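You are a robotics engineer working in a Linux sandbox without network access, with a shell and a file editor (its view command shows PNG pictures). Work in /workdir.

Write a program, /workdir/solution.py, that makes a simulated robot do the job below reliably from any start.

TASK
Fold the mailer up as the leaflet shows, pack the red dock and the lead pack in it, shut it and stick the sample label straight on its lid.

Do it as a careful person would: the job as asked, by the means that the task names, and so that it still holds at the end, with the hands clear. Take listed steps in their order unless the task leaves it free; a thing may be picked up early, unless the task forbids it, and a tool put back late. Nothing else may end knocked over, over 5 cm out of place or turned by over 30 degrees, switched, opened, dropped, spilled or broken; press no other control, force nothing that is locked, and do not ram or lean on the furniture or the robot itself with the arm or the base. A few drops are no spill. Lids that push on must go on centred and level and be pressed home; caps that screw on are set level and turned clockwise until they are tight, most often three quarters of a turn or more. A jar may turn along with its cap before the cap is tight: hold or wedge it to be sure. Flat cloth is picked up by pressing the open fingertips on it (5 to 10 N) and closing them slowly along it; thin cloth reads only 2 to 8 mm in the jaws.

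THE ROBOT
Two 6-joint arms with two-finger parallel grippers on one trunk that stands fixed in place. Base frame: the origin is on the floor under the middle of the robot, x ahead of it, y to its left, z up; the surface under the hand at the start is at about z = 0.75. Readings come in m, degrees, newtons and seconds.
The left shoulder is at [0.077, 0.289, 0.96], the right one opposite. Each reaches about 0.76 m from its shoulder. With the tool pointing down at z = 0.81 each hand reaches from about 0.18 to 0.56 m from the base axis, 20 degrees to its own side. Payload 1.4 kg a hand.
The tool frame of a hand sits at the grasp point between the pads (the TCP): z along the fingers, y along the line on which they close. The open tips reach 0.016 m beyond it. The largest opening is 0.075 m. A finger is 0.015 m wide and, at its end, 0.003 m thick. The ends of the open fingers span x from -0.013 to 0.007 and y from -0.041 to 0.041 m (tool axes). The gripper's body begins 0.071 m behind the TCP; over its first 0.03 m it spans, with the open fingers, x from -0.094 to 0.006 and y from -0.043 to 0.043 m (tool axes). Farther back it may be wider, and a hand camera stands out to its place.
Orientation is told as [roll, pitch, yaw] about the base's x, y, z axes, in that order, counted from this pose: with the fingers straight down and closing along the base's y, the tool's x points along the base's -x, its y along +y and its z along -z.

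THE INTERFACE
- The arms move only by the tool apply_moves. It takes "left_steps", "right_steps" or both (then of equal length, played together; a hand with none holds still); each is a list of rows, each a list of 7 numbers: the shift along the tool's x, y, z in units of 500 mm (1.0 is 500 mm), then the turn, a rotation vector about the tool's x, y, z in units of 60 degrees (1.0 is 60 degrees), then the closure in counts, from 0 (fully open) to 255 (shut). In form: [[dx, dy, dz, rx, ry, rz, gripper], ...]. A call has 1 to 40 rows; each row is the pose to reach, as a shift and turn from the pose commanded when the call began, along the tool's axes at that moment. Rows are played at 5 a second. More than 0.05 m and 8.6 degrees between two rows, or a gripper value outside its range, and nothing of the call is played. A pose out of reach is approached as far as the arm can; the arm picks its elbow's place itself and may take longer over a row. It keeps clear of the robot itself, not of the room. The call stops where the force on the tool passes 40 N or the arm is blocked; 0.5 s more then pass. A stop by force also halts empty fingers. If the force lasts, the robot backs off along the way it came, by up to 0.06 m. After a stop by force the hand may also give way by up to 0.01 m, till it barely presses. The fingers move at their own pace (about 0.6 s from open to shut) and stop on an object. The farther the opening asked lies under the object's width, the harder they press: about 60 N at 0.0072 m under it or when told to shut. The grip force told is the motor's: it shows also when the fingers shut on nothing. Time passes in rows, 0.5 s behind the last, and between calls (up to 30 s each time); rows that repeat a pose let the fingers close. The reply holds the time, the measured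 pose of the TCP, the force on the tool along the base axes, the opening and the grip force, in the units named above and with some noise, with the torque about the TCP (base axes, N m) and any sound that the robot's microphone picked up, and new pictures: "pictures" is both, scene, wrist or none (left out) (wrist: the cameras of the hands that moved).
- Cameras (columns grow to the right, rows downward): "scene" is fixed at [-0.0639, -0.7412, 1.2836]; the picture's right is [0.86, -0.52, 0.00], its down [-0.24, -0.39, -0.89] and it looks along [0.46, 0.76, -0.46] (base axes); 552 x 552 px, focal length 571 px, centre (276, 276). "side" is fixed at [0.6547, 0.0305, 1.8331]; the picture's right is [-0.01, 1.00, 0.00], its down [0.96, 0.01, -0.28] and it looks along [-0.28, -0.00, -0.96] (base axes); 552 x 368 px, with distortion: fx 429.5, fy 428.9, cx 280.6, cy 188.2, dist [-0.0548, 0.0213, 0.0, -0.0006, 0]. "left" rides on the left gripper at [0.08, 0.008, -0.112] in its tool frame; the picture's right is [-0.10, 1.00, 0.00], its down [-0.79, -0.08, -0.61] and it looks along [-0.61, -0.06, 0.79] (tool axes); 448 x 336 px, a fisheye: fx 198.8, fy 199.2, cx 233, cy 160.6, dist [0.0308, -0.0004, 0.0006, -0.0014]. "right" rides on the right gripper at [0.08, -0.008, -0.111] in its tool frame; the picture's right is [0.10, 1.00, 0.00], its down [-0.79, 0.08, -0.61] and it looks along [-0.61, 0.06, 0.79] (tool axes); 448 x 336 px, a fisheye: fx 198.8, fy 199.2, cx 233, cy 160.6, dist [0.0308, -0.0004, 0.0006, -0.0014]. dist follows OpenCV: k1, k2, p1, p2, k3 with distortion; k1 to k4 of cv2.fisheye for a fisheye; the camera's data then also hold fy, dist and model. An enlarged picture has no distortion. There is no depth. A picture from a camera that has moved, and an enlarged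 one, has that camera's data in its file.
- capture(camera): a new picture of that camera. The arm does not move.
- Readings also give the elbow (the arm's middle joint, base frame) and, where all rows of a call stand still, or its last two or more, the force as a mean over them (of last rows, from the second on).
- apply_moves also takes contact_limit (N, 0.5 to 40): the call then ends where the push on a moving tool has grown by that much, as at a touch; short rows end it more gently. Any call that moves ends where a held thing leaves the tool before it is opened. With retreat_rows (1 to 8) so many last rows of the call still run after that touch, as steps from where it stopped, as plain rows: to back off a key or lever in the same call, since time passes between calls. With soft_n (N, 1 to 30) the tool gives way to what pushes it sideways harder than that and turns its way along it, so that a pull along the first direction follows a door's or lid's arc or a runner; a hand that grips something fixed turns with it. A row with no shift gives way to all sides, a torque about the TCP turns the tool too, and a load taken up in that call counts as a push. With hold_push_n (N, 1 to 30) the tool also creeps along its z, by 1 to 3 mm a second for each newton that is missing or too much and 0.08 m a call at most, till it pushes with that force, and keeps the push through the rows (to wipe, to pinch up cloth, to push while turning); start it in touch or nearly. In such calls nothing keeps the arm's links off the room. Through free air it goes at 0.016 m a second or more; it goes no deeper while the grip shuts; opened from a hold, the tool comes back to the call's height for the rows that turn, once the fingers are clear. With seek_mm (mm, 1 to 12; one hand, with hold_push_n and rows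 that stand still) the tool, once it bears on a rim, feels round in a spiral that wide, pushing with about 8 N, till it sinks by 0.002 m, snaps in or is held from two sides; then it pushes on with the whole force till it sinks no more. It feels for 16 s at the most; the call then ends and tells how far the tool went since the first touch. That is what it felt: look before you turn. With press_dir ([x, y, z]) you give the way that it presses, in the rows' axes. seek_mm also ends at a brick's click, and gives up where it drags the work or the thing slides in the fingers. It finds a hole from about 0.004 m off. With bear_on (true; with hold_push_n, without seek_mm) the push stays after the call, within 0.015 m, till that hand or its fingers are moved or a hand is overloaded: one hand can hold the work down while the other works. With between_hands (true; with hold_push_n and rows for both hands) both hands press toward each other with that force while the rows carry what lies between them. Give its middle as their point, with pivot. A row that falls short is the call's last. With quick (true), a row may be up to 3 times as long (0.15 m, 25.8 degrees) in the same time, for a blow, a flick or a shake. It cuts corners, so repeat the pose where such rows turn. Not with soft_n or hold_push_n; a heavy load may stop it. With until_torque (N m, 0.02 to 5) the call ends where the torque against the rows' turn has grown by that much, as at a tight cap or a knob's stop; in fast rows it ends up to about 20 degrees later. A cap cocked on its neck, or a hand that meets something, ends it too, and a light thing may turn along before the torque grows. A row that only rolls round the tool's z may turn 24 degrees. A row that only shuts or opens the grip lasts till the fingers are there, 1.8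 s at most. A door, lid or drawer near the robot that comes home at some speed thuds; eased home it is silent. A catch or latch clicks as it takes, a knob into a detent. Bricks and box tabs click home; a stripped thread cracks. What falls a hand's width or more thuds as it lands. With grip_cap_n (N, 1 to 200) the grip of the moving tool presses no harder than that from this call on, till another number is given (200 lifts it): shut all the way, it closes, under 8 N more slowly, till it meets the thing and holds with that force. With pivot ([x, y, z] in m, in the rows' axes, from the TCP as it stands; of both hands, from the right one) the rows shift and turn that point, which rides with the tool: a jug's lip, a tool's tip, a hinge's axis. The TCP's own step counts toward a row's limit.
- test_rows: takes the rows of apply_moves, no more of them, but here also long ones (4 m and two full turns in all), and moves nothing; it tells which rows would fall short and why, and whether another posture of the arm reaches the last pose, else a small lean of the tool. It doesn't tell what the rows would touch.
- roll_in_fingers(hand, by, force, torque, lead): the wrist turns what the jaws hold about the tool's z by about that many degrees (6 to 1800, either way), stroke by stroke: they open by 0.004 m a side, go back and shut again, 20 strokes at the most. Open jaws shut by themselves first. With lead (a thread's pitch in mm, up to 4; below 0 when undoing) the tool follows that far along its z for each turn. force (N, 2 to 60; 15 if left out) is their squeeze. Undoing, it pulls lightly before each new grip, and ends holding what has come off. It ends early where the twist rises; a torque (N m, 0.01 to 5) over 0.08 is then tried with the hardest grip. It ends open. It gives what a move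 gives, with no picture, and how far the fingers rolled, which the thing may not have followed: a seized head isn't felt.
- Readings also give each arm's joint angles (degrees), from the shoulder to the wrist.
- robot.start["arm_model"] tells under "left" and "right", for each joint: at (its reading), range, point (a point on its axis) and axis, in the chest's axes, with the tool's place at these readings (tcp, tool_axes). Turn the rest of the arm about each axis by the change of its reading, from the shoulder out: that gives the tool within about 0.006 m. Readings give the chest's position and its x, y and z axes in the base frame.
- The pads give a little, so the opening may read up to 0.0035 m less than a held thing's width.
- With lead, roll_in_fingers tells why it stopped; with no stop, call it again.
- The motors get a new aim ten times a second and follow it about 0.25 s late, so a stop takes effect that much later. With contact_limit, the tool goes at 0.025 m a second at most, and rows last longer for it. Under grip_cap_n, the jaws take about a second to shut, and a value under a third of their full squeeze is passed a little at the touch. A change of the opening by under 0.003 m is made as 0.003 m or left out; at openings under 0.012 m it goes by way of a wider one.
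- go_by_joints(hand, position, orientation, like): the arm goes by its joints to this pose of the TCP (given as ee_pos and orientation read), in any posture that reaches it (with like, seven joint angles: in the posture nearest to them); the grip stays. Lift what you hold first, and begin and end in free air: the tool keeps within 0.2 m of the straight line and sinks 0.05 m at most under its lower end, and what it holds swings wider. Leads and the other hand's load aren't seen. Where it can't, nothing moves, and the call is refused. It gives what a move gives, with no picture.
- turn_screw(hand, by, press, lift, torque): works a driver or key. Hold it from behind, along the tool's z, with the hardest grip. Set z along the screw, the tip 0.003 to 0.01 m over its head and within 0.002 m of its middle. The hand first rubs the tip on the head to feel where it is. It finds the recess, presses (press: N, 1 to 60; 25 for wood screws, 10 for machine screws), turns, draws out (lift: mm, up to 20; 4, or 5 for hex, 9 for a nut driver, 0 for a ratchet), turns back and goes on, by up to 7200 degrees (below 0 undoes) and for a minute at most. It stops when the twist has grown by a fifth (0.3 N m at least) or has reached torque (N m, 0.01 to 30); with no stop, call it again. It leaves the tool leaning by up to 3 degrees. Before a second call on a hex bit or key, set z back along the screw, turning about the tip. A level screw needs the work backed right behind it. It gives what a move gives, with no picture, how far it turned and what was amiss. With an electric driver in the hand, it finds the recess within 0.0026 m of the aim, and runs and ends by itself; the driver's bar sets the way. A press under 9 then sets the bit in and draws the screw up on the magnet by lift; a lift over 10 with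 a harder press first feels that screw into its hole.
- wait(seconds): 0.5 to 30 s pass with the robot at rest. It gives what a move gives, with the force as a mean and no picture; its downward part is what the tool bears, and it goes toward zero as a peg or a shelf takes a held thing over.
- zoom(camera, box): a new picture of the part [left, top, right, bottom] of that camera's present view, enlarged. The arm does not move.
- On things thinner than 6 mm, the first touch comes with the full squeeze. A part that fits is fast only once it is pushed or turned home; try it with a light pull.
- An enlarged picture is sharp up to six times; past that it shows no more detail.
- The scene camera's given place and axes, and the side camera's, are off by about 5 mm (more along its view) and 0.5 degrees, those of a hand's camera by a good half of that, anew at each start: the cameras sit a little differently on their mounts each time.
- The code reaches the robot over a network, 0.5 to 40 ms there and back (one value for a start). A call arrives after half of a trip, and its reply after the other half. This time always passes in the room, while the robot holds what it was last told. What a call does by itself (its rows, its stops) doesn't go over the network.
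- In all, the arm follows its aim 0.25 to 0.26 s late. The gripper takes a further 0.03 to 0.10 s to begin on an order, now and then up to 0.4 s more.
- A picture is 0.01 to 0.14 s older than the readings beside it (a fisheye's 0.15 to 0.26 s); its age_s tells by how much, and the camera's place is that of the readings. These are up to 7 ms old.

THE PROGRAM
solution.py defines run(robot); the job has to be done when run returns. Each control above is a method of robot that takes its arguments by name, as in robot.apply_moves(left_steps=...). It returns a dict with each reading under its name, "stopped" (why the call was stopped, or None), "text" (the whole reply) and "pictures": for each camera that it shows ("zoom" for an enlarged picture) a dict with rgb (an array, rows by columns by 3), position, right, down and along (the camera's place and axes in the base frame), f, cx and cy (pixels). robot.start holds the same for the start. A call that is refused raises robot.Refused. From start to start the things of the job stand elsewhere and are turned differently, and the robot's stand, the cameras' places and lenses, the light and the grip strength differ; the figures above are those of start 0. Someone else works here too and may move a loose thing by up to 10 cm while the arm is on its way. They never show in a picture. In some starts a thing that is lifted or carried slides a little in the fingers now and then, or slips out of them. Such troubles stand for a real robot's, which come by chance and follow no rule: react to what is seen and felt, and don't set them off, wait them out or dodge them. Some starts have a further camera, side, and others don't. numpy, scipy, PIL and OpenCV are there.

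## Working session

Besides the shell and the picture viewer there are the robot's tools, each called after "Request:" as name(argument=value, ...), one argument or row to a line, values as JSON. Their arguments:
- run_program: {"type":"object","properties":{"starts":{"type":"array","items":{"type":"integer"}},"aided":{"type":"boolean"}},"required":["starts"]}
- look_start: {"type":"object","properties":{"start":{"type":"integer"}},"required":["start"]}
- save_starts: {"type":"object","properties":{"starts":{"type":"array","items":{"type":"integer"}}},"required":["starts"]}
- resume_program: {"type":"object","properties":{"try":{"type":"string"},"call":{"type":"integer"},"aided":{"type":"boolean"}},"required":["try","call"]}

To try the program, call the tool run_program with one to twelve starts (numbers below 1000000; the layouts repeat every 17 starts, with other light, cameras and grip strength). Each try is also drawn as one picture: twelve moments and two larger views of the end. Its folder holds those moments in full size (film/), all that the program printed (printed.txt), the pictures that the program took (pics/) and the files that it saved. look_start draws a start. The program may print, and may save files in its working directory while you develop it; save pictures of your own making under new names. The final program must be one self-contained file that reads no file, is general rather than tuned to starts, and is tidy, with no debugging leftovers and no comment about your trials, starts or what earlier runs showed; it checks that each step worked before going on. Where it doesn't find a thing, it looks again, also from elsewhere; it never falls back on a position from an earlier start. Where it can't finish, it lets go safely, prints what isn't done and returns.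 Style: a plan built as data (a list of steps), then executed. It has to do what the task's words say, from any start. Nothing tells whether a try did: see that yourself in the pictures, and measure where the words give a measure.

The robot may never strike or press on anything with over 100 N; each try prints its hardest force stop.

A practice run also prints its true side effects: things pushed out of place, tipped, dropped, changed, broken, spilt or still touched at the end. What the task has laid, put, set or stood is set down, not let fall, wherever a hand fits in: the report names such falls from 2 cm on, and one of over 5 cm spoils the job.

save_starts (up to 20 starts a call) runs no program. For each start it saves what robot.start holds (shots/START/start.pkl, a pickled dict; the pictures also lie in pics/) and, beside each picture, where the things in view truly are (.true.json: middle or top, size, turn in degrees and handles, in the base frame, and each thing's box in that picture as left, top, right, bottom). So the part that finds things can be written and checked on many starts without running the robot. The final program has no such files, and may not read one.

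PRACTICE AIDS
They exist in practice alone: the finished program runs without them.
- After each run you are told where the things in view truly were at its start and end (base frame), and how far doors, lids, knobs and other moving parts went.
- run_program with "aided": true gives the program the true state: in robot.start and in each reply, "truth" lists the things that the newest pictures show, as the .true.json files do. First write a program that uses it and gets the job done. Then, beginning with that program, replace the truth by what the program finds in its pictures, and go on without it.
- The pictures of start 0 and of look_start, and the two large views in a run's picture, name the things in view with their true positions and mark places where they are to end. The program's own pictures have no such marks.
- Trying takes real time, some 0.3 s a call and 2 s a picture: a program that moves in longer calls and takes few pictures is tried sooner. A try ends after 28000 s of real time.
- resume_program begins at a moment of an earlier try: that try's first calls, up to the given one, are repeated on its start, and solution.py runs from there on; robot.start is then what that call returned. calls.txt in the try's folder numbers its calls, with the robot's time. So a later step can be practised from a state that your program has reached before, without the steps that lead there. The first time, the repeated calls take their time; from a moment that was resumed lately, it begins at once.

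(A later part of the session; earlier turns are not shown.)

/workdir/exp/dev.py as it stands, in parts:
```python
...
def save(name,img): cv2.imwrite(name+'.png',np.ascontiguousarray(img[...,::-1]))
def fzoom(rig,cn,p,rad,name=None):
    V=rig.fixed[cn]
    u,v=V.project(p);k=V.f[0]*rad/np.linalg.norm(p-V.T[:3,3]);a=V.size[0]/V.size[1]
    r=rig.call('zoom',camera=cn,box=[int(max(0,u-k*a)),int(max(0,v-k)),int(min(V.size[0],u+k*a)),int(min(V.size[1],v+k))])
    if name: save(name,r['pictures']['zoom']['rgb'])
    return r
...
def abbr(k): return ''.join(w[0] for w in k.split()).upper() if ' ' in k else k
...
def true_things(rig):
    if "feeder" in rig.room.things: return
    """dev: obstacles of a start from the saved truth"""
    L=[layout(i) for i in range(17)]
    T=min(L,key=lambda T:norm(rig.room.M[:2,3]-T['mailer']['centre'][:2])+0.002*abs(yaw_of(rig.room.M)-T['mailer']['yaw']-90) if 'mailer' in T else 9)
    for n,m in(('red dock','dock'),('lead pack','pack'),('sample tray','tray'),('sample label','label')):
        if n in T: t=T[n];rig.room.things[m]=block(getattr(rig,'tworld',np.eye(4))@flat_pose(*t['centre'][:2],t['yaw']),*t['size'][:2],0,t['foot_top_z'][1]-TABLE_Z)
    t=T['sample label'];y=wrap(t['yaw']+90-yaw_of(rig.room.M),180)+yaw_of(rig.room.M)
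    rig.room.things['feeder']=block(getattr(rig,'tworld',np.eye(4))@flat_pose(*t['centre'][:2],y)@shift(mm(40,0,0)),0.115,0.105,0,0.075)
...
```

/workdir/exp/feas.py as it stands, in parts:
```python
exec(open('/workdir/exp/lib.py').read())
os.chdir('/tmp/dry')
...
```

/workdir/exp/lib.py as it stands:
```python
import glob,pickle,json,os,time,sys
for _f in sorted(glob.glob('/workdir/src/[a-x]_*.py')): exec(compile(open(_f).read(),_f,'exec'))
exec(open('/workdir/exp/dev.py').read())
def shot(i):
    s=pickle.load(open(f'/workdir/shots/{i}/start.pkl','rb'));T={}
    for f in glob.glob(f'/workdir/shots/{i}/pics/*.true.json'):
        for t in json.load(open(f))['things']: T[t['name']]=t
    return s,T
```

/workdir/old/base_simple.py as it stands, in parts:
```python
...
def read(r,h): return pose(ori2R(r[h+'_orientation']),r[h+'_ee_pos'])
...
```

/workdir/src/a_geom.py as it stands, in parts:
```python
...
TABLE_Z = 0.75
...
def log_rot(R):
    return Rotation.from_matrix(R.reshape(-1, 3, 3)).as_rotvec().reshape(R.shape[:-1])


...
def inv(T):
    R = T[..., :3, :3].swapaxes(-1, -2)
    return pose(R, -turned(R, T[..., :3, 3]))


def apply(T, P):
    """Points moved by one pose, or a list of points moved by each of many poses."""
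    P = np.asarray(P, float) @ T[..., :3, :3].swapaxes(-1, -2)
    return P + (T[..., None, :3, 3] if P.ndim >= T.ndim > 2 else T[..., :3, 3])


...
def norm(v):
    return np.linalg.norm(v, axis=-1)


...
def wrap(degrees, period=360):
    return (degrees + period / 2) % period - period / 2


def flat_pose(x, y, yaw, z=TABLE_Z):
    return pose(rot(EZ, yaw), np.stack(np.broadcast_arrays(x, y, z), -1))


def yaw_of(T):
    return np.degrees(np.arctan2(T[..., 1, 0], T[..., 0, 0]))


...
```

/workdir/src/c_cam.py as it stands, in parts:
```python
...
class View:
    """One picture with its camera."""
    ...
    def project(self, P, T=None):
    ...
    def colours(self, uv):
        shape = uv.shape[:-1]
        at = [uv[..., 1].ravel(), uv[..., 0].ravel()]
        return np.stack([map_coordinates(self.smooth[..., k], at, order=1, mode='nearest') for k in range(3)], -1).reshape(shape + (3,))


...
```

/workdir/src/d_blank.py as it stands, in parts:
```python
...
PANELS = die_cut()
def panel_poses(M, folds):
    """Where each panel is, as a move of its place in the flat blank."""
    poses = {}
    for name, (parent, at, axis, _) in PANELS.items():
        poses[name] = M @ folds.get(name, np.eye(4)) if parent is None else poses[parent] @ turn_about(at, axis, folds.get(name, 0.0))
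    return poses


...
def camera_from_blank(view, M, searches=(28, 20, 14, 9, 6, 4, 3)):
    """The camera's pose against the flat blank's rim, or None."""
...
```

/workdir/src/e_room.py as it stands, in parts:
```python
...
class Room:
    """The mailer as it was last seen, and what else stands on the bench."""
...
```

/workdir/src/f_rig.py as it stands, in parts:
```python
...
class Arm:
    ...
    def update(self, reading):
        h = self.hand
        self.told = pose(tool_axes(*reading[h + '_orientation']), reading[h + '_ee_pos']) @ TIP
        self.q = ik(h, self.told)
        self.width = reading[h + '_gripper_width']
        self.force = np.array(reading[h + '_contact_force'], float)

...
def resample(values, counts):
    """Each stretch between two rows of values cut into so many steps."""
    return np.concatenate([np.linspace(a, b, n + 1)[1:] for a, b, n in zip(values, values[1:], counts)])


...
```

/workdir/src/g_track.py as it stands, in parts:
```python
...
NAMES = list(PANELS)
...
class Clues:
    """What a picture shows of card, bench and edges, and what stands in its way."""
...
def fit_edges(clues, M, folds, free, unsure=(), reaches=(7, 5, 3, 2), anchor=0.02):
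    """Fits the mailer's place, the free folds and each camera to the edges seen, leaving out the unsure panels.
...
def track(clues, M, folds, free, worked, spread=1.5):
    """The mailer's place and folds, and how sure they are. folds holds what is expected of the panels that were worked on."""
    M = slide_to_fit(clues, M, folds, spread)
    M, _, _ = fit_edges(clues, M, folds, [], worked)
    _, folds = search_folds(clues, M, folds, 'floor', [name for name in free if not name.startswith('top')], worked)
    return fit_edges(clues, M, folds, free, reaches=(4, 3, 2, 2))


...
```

```bash
cd /workdir; cat > /tmp/t2.py <<'E'
exec(open('/workdir/exp/lib.py').read())
tiles=[]
for i in range(17):
    s,T=shot(i);V=View(s['pictures']['side']);V2=View(s['pictures']['scene'])
    step=0.004;xs=np.arange(0.95,0.0,-step);ys=np.arange(0.62,-0.62,-step)
    g=np.stack(np.meshgrid(xs,ys,[TABLE_Z],indexing='ij'),-1)[:,:,0]
    im=np.ascontiguousarray(V.colours(V.project(g)).astype(np.uint8))
    def px(P): return np.int32(np.c_[(0.62-P[:,1])/step,(0.95-P[:,0])/step])
    for n,(p,a,ax,o) in PANELS.items(): cv2.polylines(im,[px(apply(flat_pose(.385,0,0),o))],True,(255,255,0))
    t=T['sample label'];cv2.circle(im,tuple(map(int,px(np.array([t['centre']]))[0])),4,(255,0,255),-1)
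    m=T['mailer'];M=flat_pose(*m['centre'][:2],m['yaw']+90)
    print(i,*[(n[:11],(apply(inv(M),T[n]['centre'])[:2]*1e3).round().tolist(),round(wrap(T[n]['yaw']-m['yaw'],180))) for n in('sample label','sample tray','red dock','lead pack') if n in T])
    cv2.putText(im,str(i),(5,20),0,0.7,(255,255,255),2);tiles.append(im)
tiles+= [0*im]*3
save('/workdir/v/a',np.vstack([np.hstack(tiles[k:k+5]) for k in range(0,20,5)]))
E
python3 /tmp/t2.py
```

```text
0 ('sample labe', [9.0, 293.0], 36) ('sample tray', [1.0, -334.0], -3) ('red dock', [-44.0, -331.0], 0) ('lead pack', [50.0, -336.0], -6)
1 ('sample labe', [-240.0, 265.0], 8) ('sample tray', [243.0, -267.0], 50) ('red dock', [273.0, -232.0], 53) ('lead pack', [212.0, -304.0], 47)
2 ('sample labe', [210.0, 339.0], -36) ('sample tray', [-166.0, -204.0], -76) ('red dock', [-155.0, -247.0], -73) ('lead pack', [-178.0, -158.0], -79)
3 ('sample labe', [-53.0, 359.0], -19) ('red dock', [117.0, -280.0], 77) ('lead pack', [91.0, -370.0], 71)
4 ('sample labe', [-192.0, 334.0], 9) ('sample tray', [109.0, -300.0], -69) ('red dock', [125.0, -342.0], -66) ('lead pack', [92.0, -255.0], -72)
5 ('sample labe', [-38.0, 348.0], 16) ('red dock', [53.0, -340.0], 74) ('lead pack', [83.0, -251.0], 68)
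6 ('sample labe', [182.0, 357.0], -53) ('sample tray', [-122.0, -246.0], 83) ('red dock', [-117.0, -202.0], 86) ('lead pack', [-128.0, -294.0], 80)
7 ('sample labe', [-53.0, 285.0], 45) ('sample tray', [103.0, -366.0], -49) ('red dock', [133.0, -400.0], -46) ('lead pack', [72.0, -329.0], -52)
8 ('sample labe', [33.0, 368.0], -2) ('red dock', [182.0, -287.0], -2) ('lead pack', [90.0, -278.0], -8)
9 ('sample labe', [2.0, 360.0], 27) ('sample tray', [-55.0, -316.0], 47) ('red dock', [-24.0, -282.0], 50) ('lead pack', [-87.0, -351.0], 44)
10 ('sample labe', [108.0, 352.0], -29) ('red dock', [16.0, -388.0], -90) ('lead pack', [21.0, -295.0], 84)
11 ('sample labe', [-27.0, 317.0], 38) ('sample tray', [176.0, -256.0], 43) ('red dock', [142.0, -287.0], 46) ('lead pack', [210.0, -223.0], 40)
12 ('sample labe', [-116.0, 379.0], 24) ('red dock', [238.0, -214.0], 10) ('lead pack', [146.0, -225.0], 4)
13 ('sample labe', [-152.0, 285.0], 47) ('sample tray', [54.0, -366.0], 27) ('red dock', [13.0, -386.0], 30) ('lead pack', [96.0, -344.0], 24)
14 ('sample labe', [-186.0, 283.0], 9) ('red dock', [228.0, -199.0], -77) ('lead pack', [244.0, -291.0], -83)
15 ('sample labe', [117.0, 262.0], -27) ('red dock', [122.0, -376.0], 6) ('lead pack', [29.0, -382.0], 0)
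16 ('sample labe', [-50.0, 333.0], 27) ('red dock', [259.0, -344.0], -71) ('lead pack', [232.0, -254.0], -77)
```

View /workdir/v/a.png

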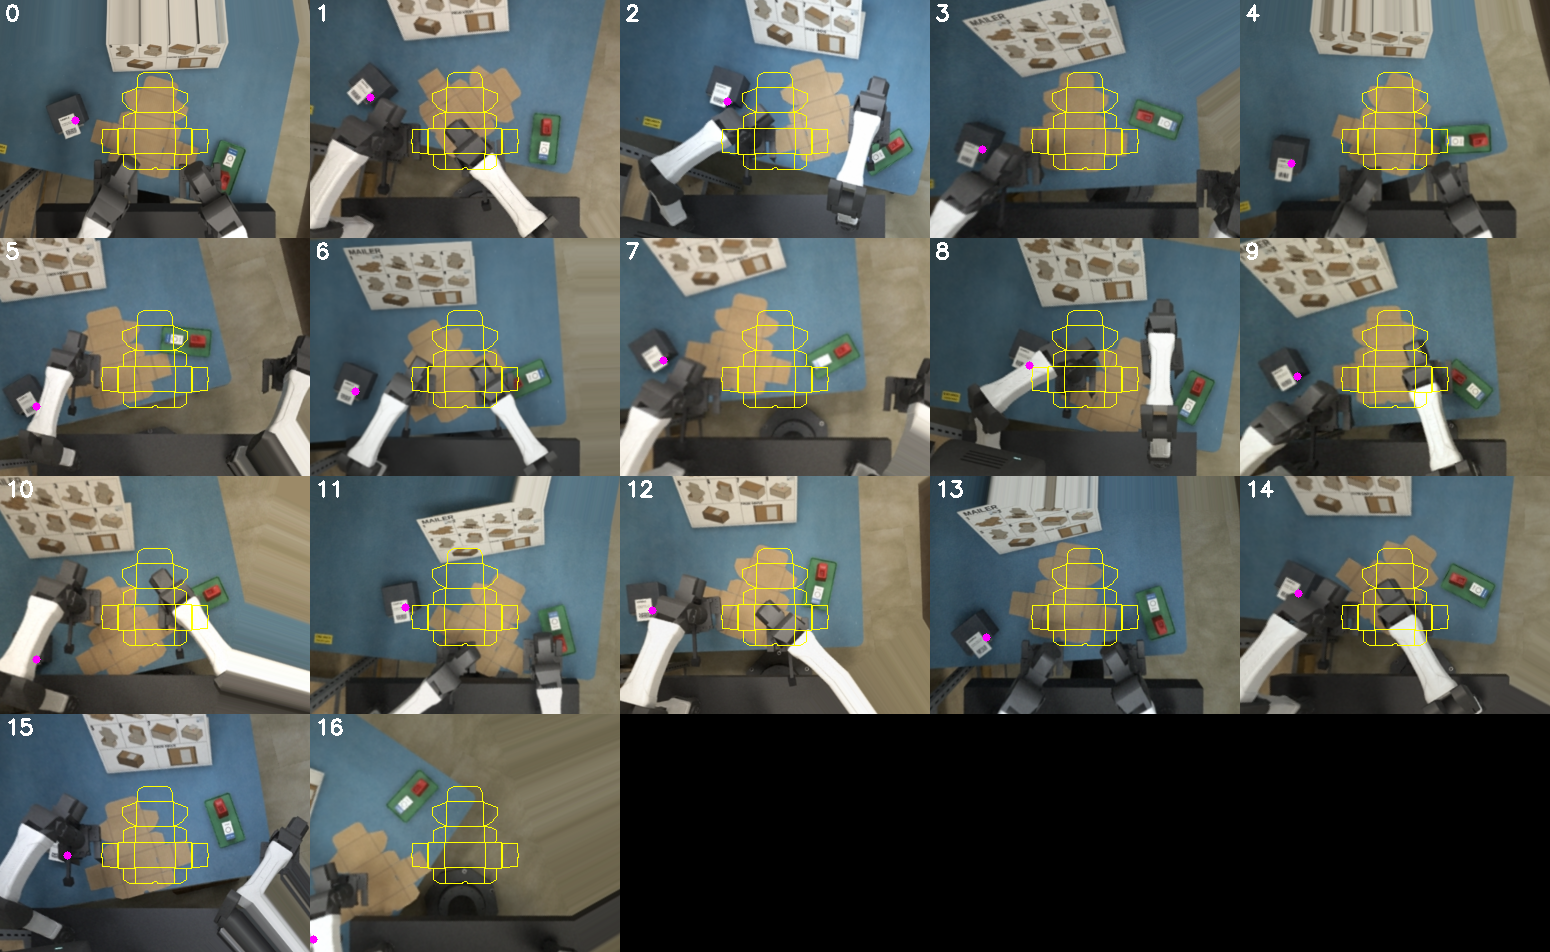

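```bash
cd /workdir; cat >> exp/lib.py <<'E'
def load_dump(f):
    d=pickle.load(open(f,'rb'));views=[]
    for v in d['views']:
        V=View.__new__(View);V.__dict__=dict(v);V.smooth=cv2.GaussianBlur(V.rgb.astype(np.float32),(0,0),0.6);views.append(V)
    room=Room();room.__dict__.update(d['room']);return d,views,room
def overlay(V,M,folds,col=(0,255,0),k=2,im=None):
    im=cv2.resize(V.rgb,None,fx=k,fy=k,interpolation=cv2.INTER_CUBIC) if im is None else im
    for n,T in panel_poses(M,folds).items():
        o=PANELS[n][3];P=resample(np.r_[o,o[:1]],[6]*len(o));uv=(V.project(apply(T,P))+.5)*k-.5
        cv2.polylines(im,[np.int32(np.clip(uv,-3000,3000)*8)],True,col,1,cv2.LINE_AA,3)
    return im
def tile(ims,cols,name='a',h=None):
    h=h or ims[0].shape[0];ims=[cv2.resize(i,(i.shape[1]*h//i.shape[0],h),interpolation=cv2.INTER_AREA) for i in ims]
    rows=[np.hstack(ims[k:k+cols]) for k in range(0,len(ims),cols)];w=max(r.shape[1] for r in rows)
    save('/workdir/v/'+name,np.vstack([np.pad(r,((0,0),(0,w-r.shape[1]),(0,0))) for r in rows]))
E
cat > /tmp/t3.py <<'E'
exec(open('/workdir/exp/lib.py').read())
ims=[]
for f in sorted(glob.glob('/workdir/runs/060_*/near*')):
    d,(V,),room=load_dump(f);T0=V.T.copy()
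    T=camera_from_blank(V,room.M,(14,9,6,4,3))
    def err(T): 
        P=T@inv(T0)@d['tip'];return (apply(inv(room.M),P[:3,3])*1e3-apply(inv(room.M),d['tip'][:3,3])*1e3).round(1),np.degrees(log_rot(P[:3,:3]@d['tip'][:3,:3].T)@room.M[:3,:3]).round(1)
    im=overlay(V,room.M,room.folds,(255,0,0))
    t=time.time();c=Clues(V,d['balls'],room.things.values(),(0.004,1.0));M,fo,q=fit_edges([c],room.M,room.folds,[],reaches=(12,8,5,3,2),anchor=1e-5);t=time.time()-t
    print(f[-22:],(apply(inv(room.M),d['tip'][:3,3])*1e3).round(),*(err(T) if T is not None else [None]),'|',*err(V.T),round(q,2),round(t,2))
    ims.append(overlay(V,room.M,room.folds,im=im))
tile([ims[k] for k in(0,1,7,-1)],2)
E
python3 /tmp/t3.py; grep -A6 'kink' runs/059_start0/log.txt | cut -c1-140
```

```text
0_start18/near_033.pkl [-98.  33.  12.] [ 0.7 -0.8  3.9] [ 1.1 -0.5  0.4] | [ 1.  -0.8  3.8] [ 1.3 -0.5  0.3] 0.47 0.06
0_start18/near_045.pkl [-99.  34.   8.] [0.2 0.4 4.7] [ 0.4 -0.5  0.5] | [ 0.5 -0.5  5.6] [ 0.6 -0.2  0.5] 0.49 0.06
0_start18/near_057.pkl [-98.  34.  11.] [-0.3 -0.3  4.2] [ 0.4 -0.4  0.6] | [0.1 0.2 3.3] [ 0.9 -0.4  0.4] 0.5 0.06
0_start18/near_069.pkl [-97.  34.  11.] [ 0.4 -0.6  3.9] [ 0.5 -0.5  0.4] | [ 0.9 -1.3  4.2] [ 1.1 -0.2  0.2] 0.51 0.06
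0_start18/near_081.pkl [-97.  35.  11.] [-0.1 -0.3  2.4] [ 1.2 -0.7  0.5] | [ 0.5 -0.2  4.7] [ 0.7 -0.4  0.4] 0.45 0.05
0_start19/near_037.pkl [-99. -32.  10.] [-1.2 -1.8  1. ] [0.8 0.2 0.1] | [-1.1 -2.1 -1.8] [-0.6 -0.   0.1] 0.58 0.05
0_start19/near_048.pkl [-99. -32.  10.] [-2.2 -1.5 -1.1] [0.4 0.1 0.2] | [-2.  -0.7  1.4] [0.8 0.3 0. ] 0.54 0.05
0_start19/near_060.pkl [-98. -32.  10.] [-1.4 -2.  -0.7] [0.5 0.1 0.1] | [-1.2 -0.7  2. ] [ 0.9  0.4 -0.1] 0.58 0.05
0_start19/near_076.pkl [-105.  -40.   13.] None | [-1.4 -0.6  1.2] [ 0.2  0.7 -0.5] 0.64 0.05
0_start19/near_101.pkl [174. 112.   8.] [ 3.6 -1.3  7.2] [-0.3 -0.6  0.2] | [ 3.8 -1.5  7.2] [-0.4 -0.6  0.1] 0.52 0.05
60_start3/near_035.pkl [-98.  42.  10.] [-0.5 -0.2 -1.4] [0.1 0.4 0.2] | [-0.3 -1.9  0.6] [-0.3  0.7  0.4] 0.62 0.05
60_start3/near_050.pkl [-97.  42.  12.] [-1.9  0.3 -2.2] [-0.   0.7 -0.2] | [-1.5 -0.3 -0.2] [-0.7  0.9 -0.2] 0.57 0.05
60_start3/near_065.pkl [-97.  42.  12.] [ 0.5 -0.3 -0.8] [-0.3  0.6 -0.1] | [ 0.9  0.2 -1.8] [ 0.1  0.6 -0.2] 0.56 0.06
60_start3/near_079.pkl [-99.  42.  11.] [-0.2 -0.9 -1.2] [0.  0.7 0. ] | [0.3 0.3 1.1] [-0.9  1.  -0.2] 0.56 0.05
60_start3/near_094.pkl [-99.  42.  11.] [-0.7 -0.  -4. ] [ 0.2  1.1 -0. ] | [-0.4 -0.5 -2.1] [-0.4  1.3 -0.1] 0.54 0.05
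## kink
   plan right 0 0 0.0 [0. 0. 0. 0. 0.] 0.0 [0. 0. 0. 0. 0.]
   offset [4.5 5.4 1.3]
     4 @242 [ -7. -21.   0.] [0.] 0/0 [6, 6] 90/91 w 50 50
     5 @243 [ -8. -23.   5.] [-1.4] 0/0 [13, 13] 90/91 w 50 50
== @245 t479 back=91 BEL=90 BER=87 front=90 FEL=90 FER=71 IL=103 lid=-50 OL=90 TL=93 WL=35 M [389.  77.] -5.3
## kink
   plan right 0 0 0.0 [0. 0. 0. 0. 0.] 0.0 [0. 0. 0. 0. 0.]
   offset [3.7 5.4 1.1]
     4 @248 [ -6. -22.  -0.] [0.] 0/0 [6, 6] 90/91 w 50 50
     5 @249 [ -5. -24.   5.] [-1.6] 0/0 [13, 13] 90/91 w 50 50
     6 @250 [ -3. -19.   9.] [-3.] 0/0 [15, 24] 90/91 w 50 50
     7 @251 [ 1. -1. 15.] [-3.7] 0/0 [14, 40] 90/91 w 50 50
--
## kink
   plan right 0 0 0.0 [0. 0. 0. 0. 0.] 0.0 [0. 0. 0. 0. 0.]
   offset [3.8 5.4 1.6]
     4 @258 [ -6. -22.   0.] [0.] 0/0 [6, 6] 90/91 w 50 50
     5 @259 [ -7. -25.   3.] [-1.4] 0/0 [13, 13] 90/91 w 50 50
== @261 t510 back=91 BEL=90 BER=87 front=90 FEL=90 FER=71 IL=103 lid=-50 OL=90 TL=93 WL=35 M [389.  77.] -5.3
## roll
```

View /workdir/v/a.png

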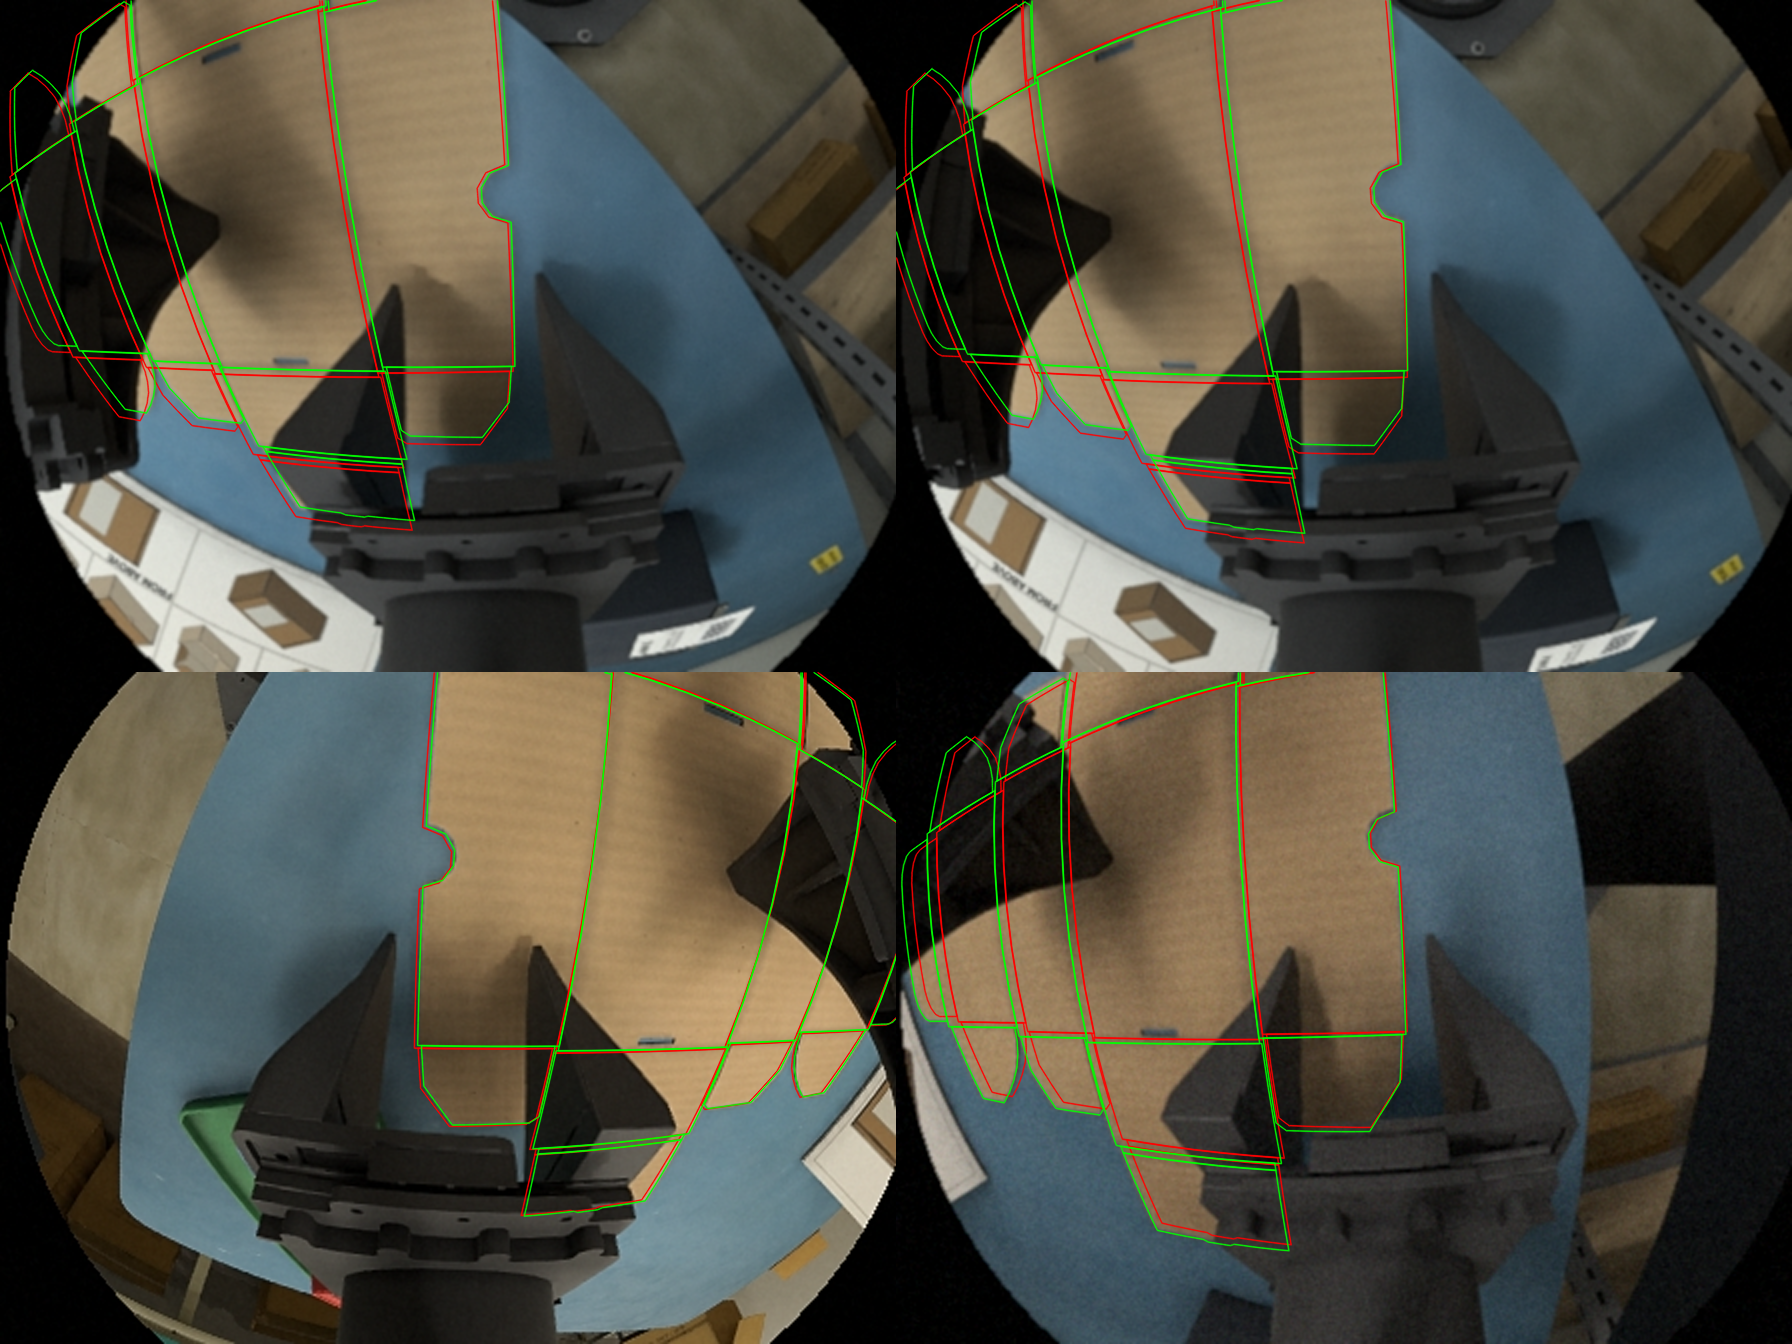

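```bash
cd /workdir; cat > exp/t_track.py <<'E'
exec(open('/workdir/exp/lib.py').read())
def one(f,draw=False):
    d,views,room=load_dump(f);t=time.time()
    clues=[Clues(V,d['balls'],room.things.values(),*([(0.002,0.15)] if not V.fisheye else [])) for V in views]
    t1=time.time()-t;T0=[V.T.copy() for V in views]
    ims=[overlay(V,room.M,room.folds,(255,0,0)) if draw==2 else None for V in views]
    free=[n for n in NAMES[1:] if n in room.worked or abs(room.folds[n])>2]
    M,folds,q=track(clues,room.M,room.folds,free,list(room.worked));t=time.time()-t
    print(f[-21:-4],d['step'][:8],'q%.2f t%.1f'%(q,t),(M[:2,3]*1e3).round(),round(float(yaw_of(M)),1),' '.join('%s=%.0f(%.0f)'%(abbr(n),folds[n],d['seen'].get(n,0)) for n in NAMES[1:] if abs(folds[n]-d['seen'].get(n,0))>2 or n in room.worked),'|',*[round(norm((V.T-T)[:3,3])*1e3) for V,T in zip(views,T0)])
    return [overlay(V,M,folds,im=im) for V,im in zip(views,ims)] if draw else []
if __name__=='__main__':
    fs=[f for a in sys.argv[2:] for f in sorted(glob.glob('/workdir/runs/'+a+'*.pkl'))]
    ims=sum([one(f,int(sys.argv[1])) for f in fs],[])
    if ims: tile(ims,3,h=480)
E
python3 exp/t_track.py 0 '060_*/look'; python3 exp/t_track.py 1 060_start19/look_111 060_start19/look_121 >/dev/null; grep == runs/060_start19/log.txt
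```

```text
_start18/look_040 front q0.58 t0.4 [475.  19.] -57.6 front=1(-0) | 2 2 5
_start18/look_053 front q0.58 t0.4 [476.  19.] -57.6 front=1(0) | 2 2 5
_start18/look_065 front q0.58 t0.4 [476.  19.] -57.6 front=1(1) | 2 2 5
_start18/look_077 front q0.57 t0.4 [476.  19.] -57.6 front=2(1) | 2 4 5
_start18/look_089 front q0.56 t0.4 [476.  19.] -57.6 front=2(1) | 2 3 5
_start19/look_044 front q0.56 t0.4 [ 442. -194.] 16.4 front=2(1) | 3 3 2
_start19/look_056 front q0.56 t0.4 [ 441. -194.] 16.4 front=2(1) | 3 3 2
_start19/look_071 front q0.57 t0.4 [ 442. -194.] 16.4 front=48(47) | 2 2 1
_start19/look_087 over q0.60 t0.4 [ 442. -193.] 16.6 front=85(86) | 3 1 2
_start19/look_095 room q0.63 t0.4 [414. -56.] -3.8  | 6 1 2
_start19/look_111 wing q0.63 t0.4 [414. -55.] -3.8 WL=29(28) | 6 2 3
_start19/look_121 back q0.20 t0.4 [343.  62.] -2.5 front=79(71) BEL=0(3) WL=-2(28) | 1 5 3
_start19/look_130 back q0.16 t0.4 [345.  75.] -0.1 front=57(68) BEL=-17(1) WL=47(28) | 2 4 1
_start19/look_140 back q0.58 t0.4 [339.  50.] -8.9 WL=54(28) | 5 4 1
0_start3/look_044 front q0.60 t0.4 [376.  46.] -4.0 front=-0(0) | 4 4 2
0_start3/look_059 front q0.58 t0.4 [376.  46.] -4.0 front=0(0) | 4 3 2
0_start3/look_073 front q0.60 t0.4 [376.  46.] -4.0 front=0(0) | 4 4 2
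0_start3/look_088 front q0.59 t0.4 [377.  46.] -4.0 front=0(0) | 4 3 2
0_start3/look_103 front q0.60 t0.4 [377.  46.] -4.0 front=0(0) | 4 3 2
== @34 t42  M [ 444. -196.] 16.4
== @44 t61  M [ 444. -196.] 16.4
== @56 t81  M [ 444. -196.] 16.4
== @71 t102 front=47 M [ 444. -196.] 16.4
== @87 t142 front=86 M [ 444. -195.] 16.4
== @95 t162 front=85 M [417. -59.] -3.8
== @111 t181 front=85 WL=28 M [417. -59.] -3.8
== @121 t204 BEL=3 front=71 WL=28 M [350.  61.] -14.8
== @130 t223 front=68 WL=28 M [339.  61.] -13.8
== @140 t243 front=71 WL=28 M [345.  49.] -9.0
```

View /workdir/v/a.png

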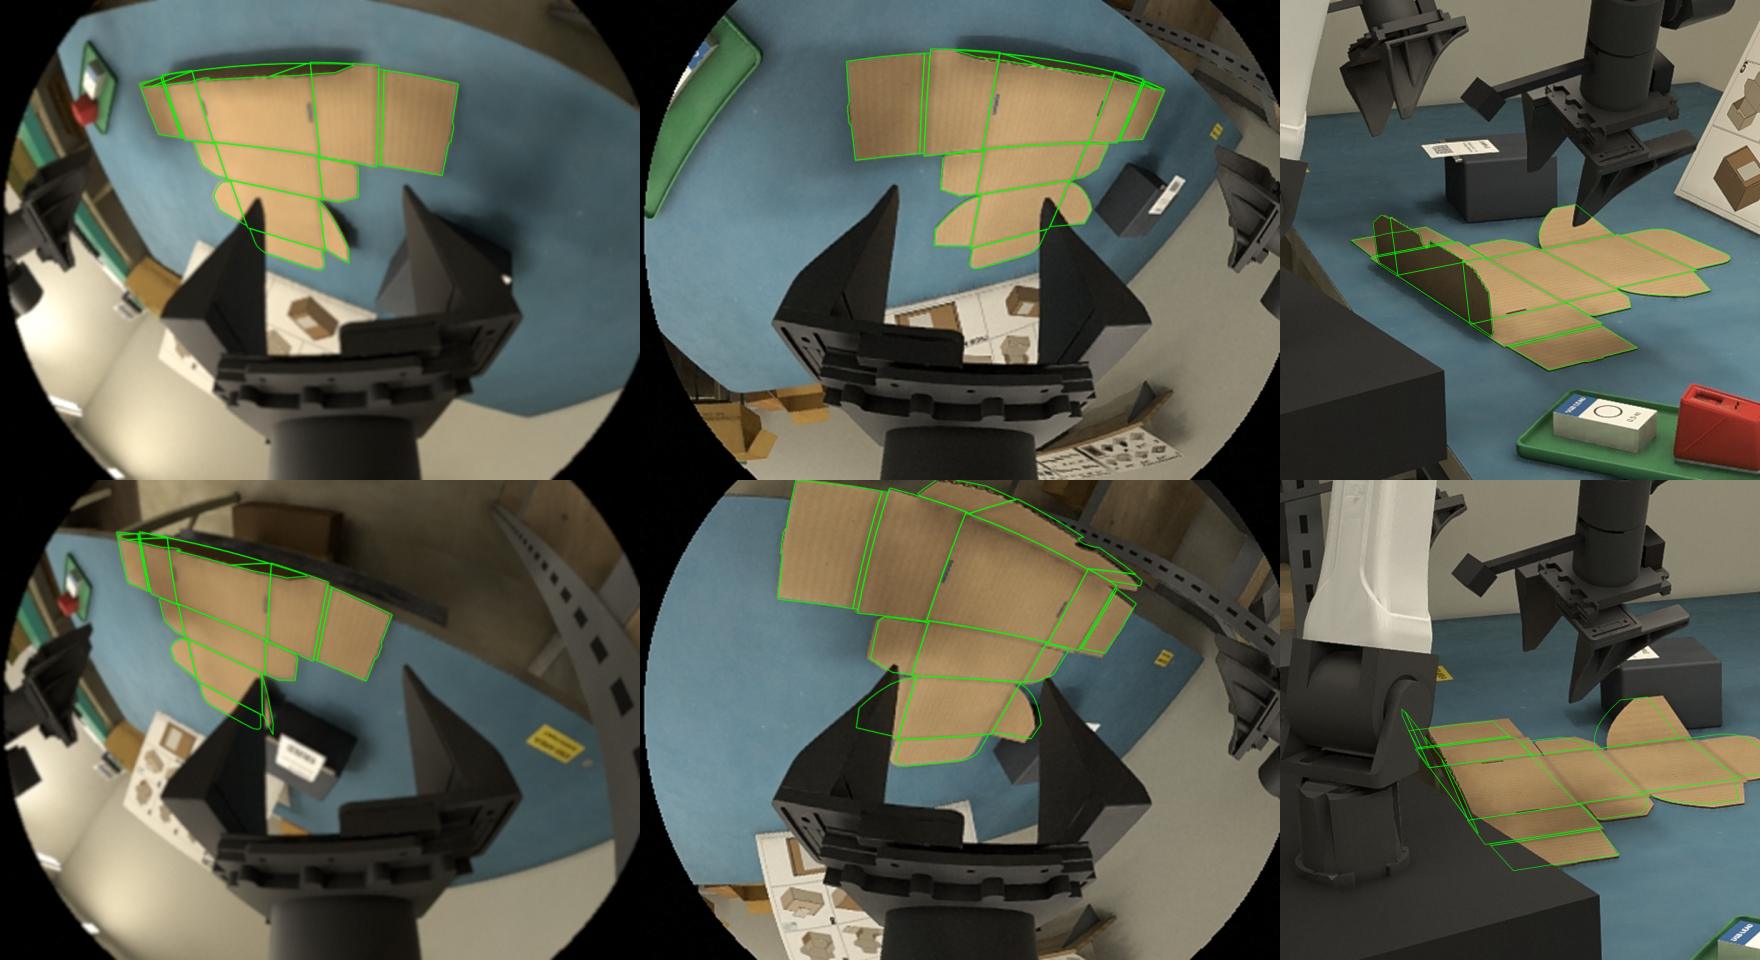

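```bash
cd /workdir; sed -n 5,34p runs/060_start19/log.txt | cut -c1-110; grep -A12 '## wing' runs/060_start19/log.txt | cut -c1-110; for r in 051_start0 051_start2 051_start26; do grep -A7 '## front' runs/$r/log.txt | head -18 | cut -c1-90; done
```

```text
## front
   plan right 0 2 0.1 [ 0.5  0.1 -0.1  0.1 -0.2] 0.07 [-0.5  0.1 -0.2  0.   0.4]
   offset [ 2.8 -1.8  0.7]
     4 @39 [-29.   6.  -8.] [0.] 1 [6] 1/0 w 50 50
== @44 t61  M [ 444. -196.] 16.4
## front
   plan right 0 2 0.27 [ 0.8  0.  -0.1 -0.   0. ] 0.31 [-0.7 -0.1 -0.   0.3 -0.1]
   offset [ 2.  -2.8  0.3]
     4 @50 [-0. -0.  3.] [0.] 1 [6] 1/0 w 49 50
     5 @51 [-48.  10. -15.] [1.1] 1 [13] 1/0 w 49 50
== @56 t81  M [ 444. -196.] 16.4
## front
   plan right 0 2 0.16 [ 0.9  0.1 -0.3  0.  -0. ] 0.21 [-0.5 -0.  -0.   0.2  0.3]
   offset [ 2.2 -3.4  0.6]
     4 @62 [-0. -0.  4.] [0.] 2 [6] 2/0 w 50 50
     5 @63 [-1. -0.  2.] [1.4] 11 [13] 11/0 w 50 50
     6 @64 [-1. -0.  0.] [1.9] 20 [20] 20/0 w 50 50
     7 @65 [-4.  1. -3.] [1.9] 31 [27] 31/0 w 50 50
     7 @66 [-59.   9. -21.] [1.1] 96 [27] 96/0 w 50 50
== @71 t102 front=47 M [ 444. -196.] 16.4
## over
   plan right 0 1 0.0 [ 0.5 -0.4  0.4  0.4 -0.2 -0.3 -0.1] 0.0 [-0.6 -0.1 -0.4 -0.   0.4]
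     3 @77 [-6.  3. -3.] [0.] 77 [67] 77/0 w 0 0
     4 @78 [-2.  1. -1.] [-0.6] 91 [87] 91/0 w 0 0
     5 @79 [ 4. -0.  2.] [-0.8] 104 [107] 104/0 w 0 0
     6 @80 [ 5. -1.  5.] [-0.2] 125 [127] 125/0 w 0 0
     7 @81 [14. -1.  8.] [0.4] 142 [147] 142/0 w 0 0
== @87 t142 front=86 M [ 444. -195.] 16.4
## room
   place 2.1 21.6 [ 0.416 -0.057] -4
## wing
   plan left 0 1 0.2 [ 3.2  0.2 -0.3 -0.  -0.7] 0.03 [ 1.   0.  -0.1  0.1 -0.2]
   offset [-4.9 -1.5 -4.9]
     4 @103 [ 2. -0.  5.] [0.] 0 [6] 85/-0 w 50 50
     5 @104 [1. 0. 6.] [0.6] 6 [13] 85/-0 w 51 50
     6 @105 [1. 0. 8.] [1.2] 11 [20] 85/-0 w 51 50
     7 @106 [1. 1. 2.] [1.9] 24 [27] 85/-0 w 51 50
== @111 t181 front=85 WL=28 M [417. -59.] -3.8
## back
   plan left 0 0 3.63 [-0.3] 0.16 [-0.5  0.4  0.8  0.3 -0.7]
   place 21.1 241.6 [0.349 0.116] 7
   plan left 0 0.0 [0.]
     6 @116 [-11.  21.  -4.] [] -99 [] 82/-0 w 2 0
## front
   plan left 1 0.0 [-0.5 -0.   0.1 -0.1  0.1] 0.02 [ 0.8  1.  -0.6  0.3 -0.3]
   offset [-4.5  4.1  0.2]
     4 @38 [-7.  1. -0.] [0.] 4 [6]  w 51 50
     5 @39 [-6. -1.  1.] [-0.3] 10 [13]  w 51 50
     6 @40 [-6. -2.  2.] [-0.5] 16 [20]  w 51 50
     7 @41 [-55.   2. -16.] [-0.6] 3 [27]  w 50 50
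== t60 front=3 M [369.  57.] -12.9
## front
   plan left 1 0.03 [-0.3 -0.  -0.   0.   0.2] 0.12 [ 0.6  1.  -0.3  0.2 -1. ]
   offset [-0.9  3.5  0.4]
     4 @46 [-3. -0. -1.] [0.] 13 [14]  w 51 50
     5 @47 [-2. -0.  2.] [-0.2] 22 [25]  w 51 50
     6 @48 [-2.  0.  0.] [-0.1] 39 [40]  w 50 50
     7 @49 [-3.  1. -1.] [-0.2] 58 [56]  w 50 50
     8 @50 [-5.  2. -2.] [-0.5] 75 [72]  w 50 50
## front
   plan right 2 0.0 [0. 0. 0. 0. 0.] 0.01 [-0.9 -0.  -0.5  0.2  0.1]
   offset [ 4.  -2.9  0.3]
     4 @37 [-0.  1.  3.] [0.] 4 [6]  w 50 50
     5 @38 [-1.  1.  2.] [1.1] 12 [13]  w 50 50
     6 @39 [-1.  0.  2.] [1.5] 18 [20]  w 51 50
     7 @40 [-3.  1. -0.] [1.9] 27 [27]  w 51 50
== t61 front=9 M [ 445. -194.] 16.5
## front
   plan right 2 0.09 [ 0.1  0.2 -0.1  0.1 -0.1] 0.0 [-0.7  0.4 -0.   0.1  0.6]
   offset [ 3.8 -1.9  0. ]
     4 @45 [0. 0. 1.] [0.] 11 [14]  w 50 50
     5 @46 [1. 0. 2.] [0.4] 21 [25]  w 50 50
     6 @47 [2. 1. 1.] [0.8] 36 [40]  w 50 50
     7 @48 [-10.   1.  -6.] [1.1] 67 [56]  w 50 50
     8 @49 [-10.   1.  -2.] [-0.1] 82 [72]  w 50 50
## front
   plan right 3 0.0 [ 0.2 -0.   0.  -0.1  0. ] 0.02 [-1.3  0.8 -0.4  0.2  0.8]
   offset [ 0.5 -0.2  0.2]
     4 @37 [0. 0. 5.] [0.] 2 [6]  w 50 50
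     5 @38 [-1. -0.  4.] [1.4] 10 [13]  w 51 50
     6 @39 [-2. -0.  1.] [2.2] 19 [20]  w 51 50
     7 @40 [-3. -0. -0.] [2.3] 27 [27]  w 51 50
== t56 front=9 M [419.  27.] 2.9
## front
   plan left 0 0.04 [-0.1 -0.4 -0.2  0.1  0. ] 0.13 [ 1.2  1.2  0.2  0.2 -0.3]
   offset [-0.4  0.2  0.9]
     4 @45 [0. 0. 2.] [0.] 10 [14]  w 50 50
     5 @46 [ 1. -0.  2.] [0.7] 21 [25]  w 50 50
     6 @47 [-2. -2. -3.] [1.1] 42 [40]  w 50 50
     7 @48 [-4. -3. -3.] [0.6] 61 [56]  w 50 50
     8 @49 [-8. -1. -3.] [0.] 80 [72]  w 50 50
```

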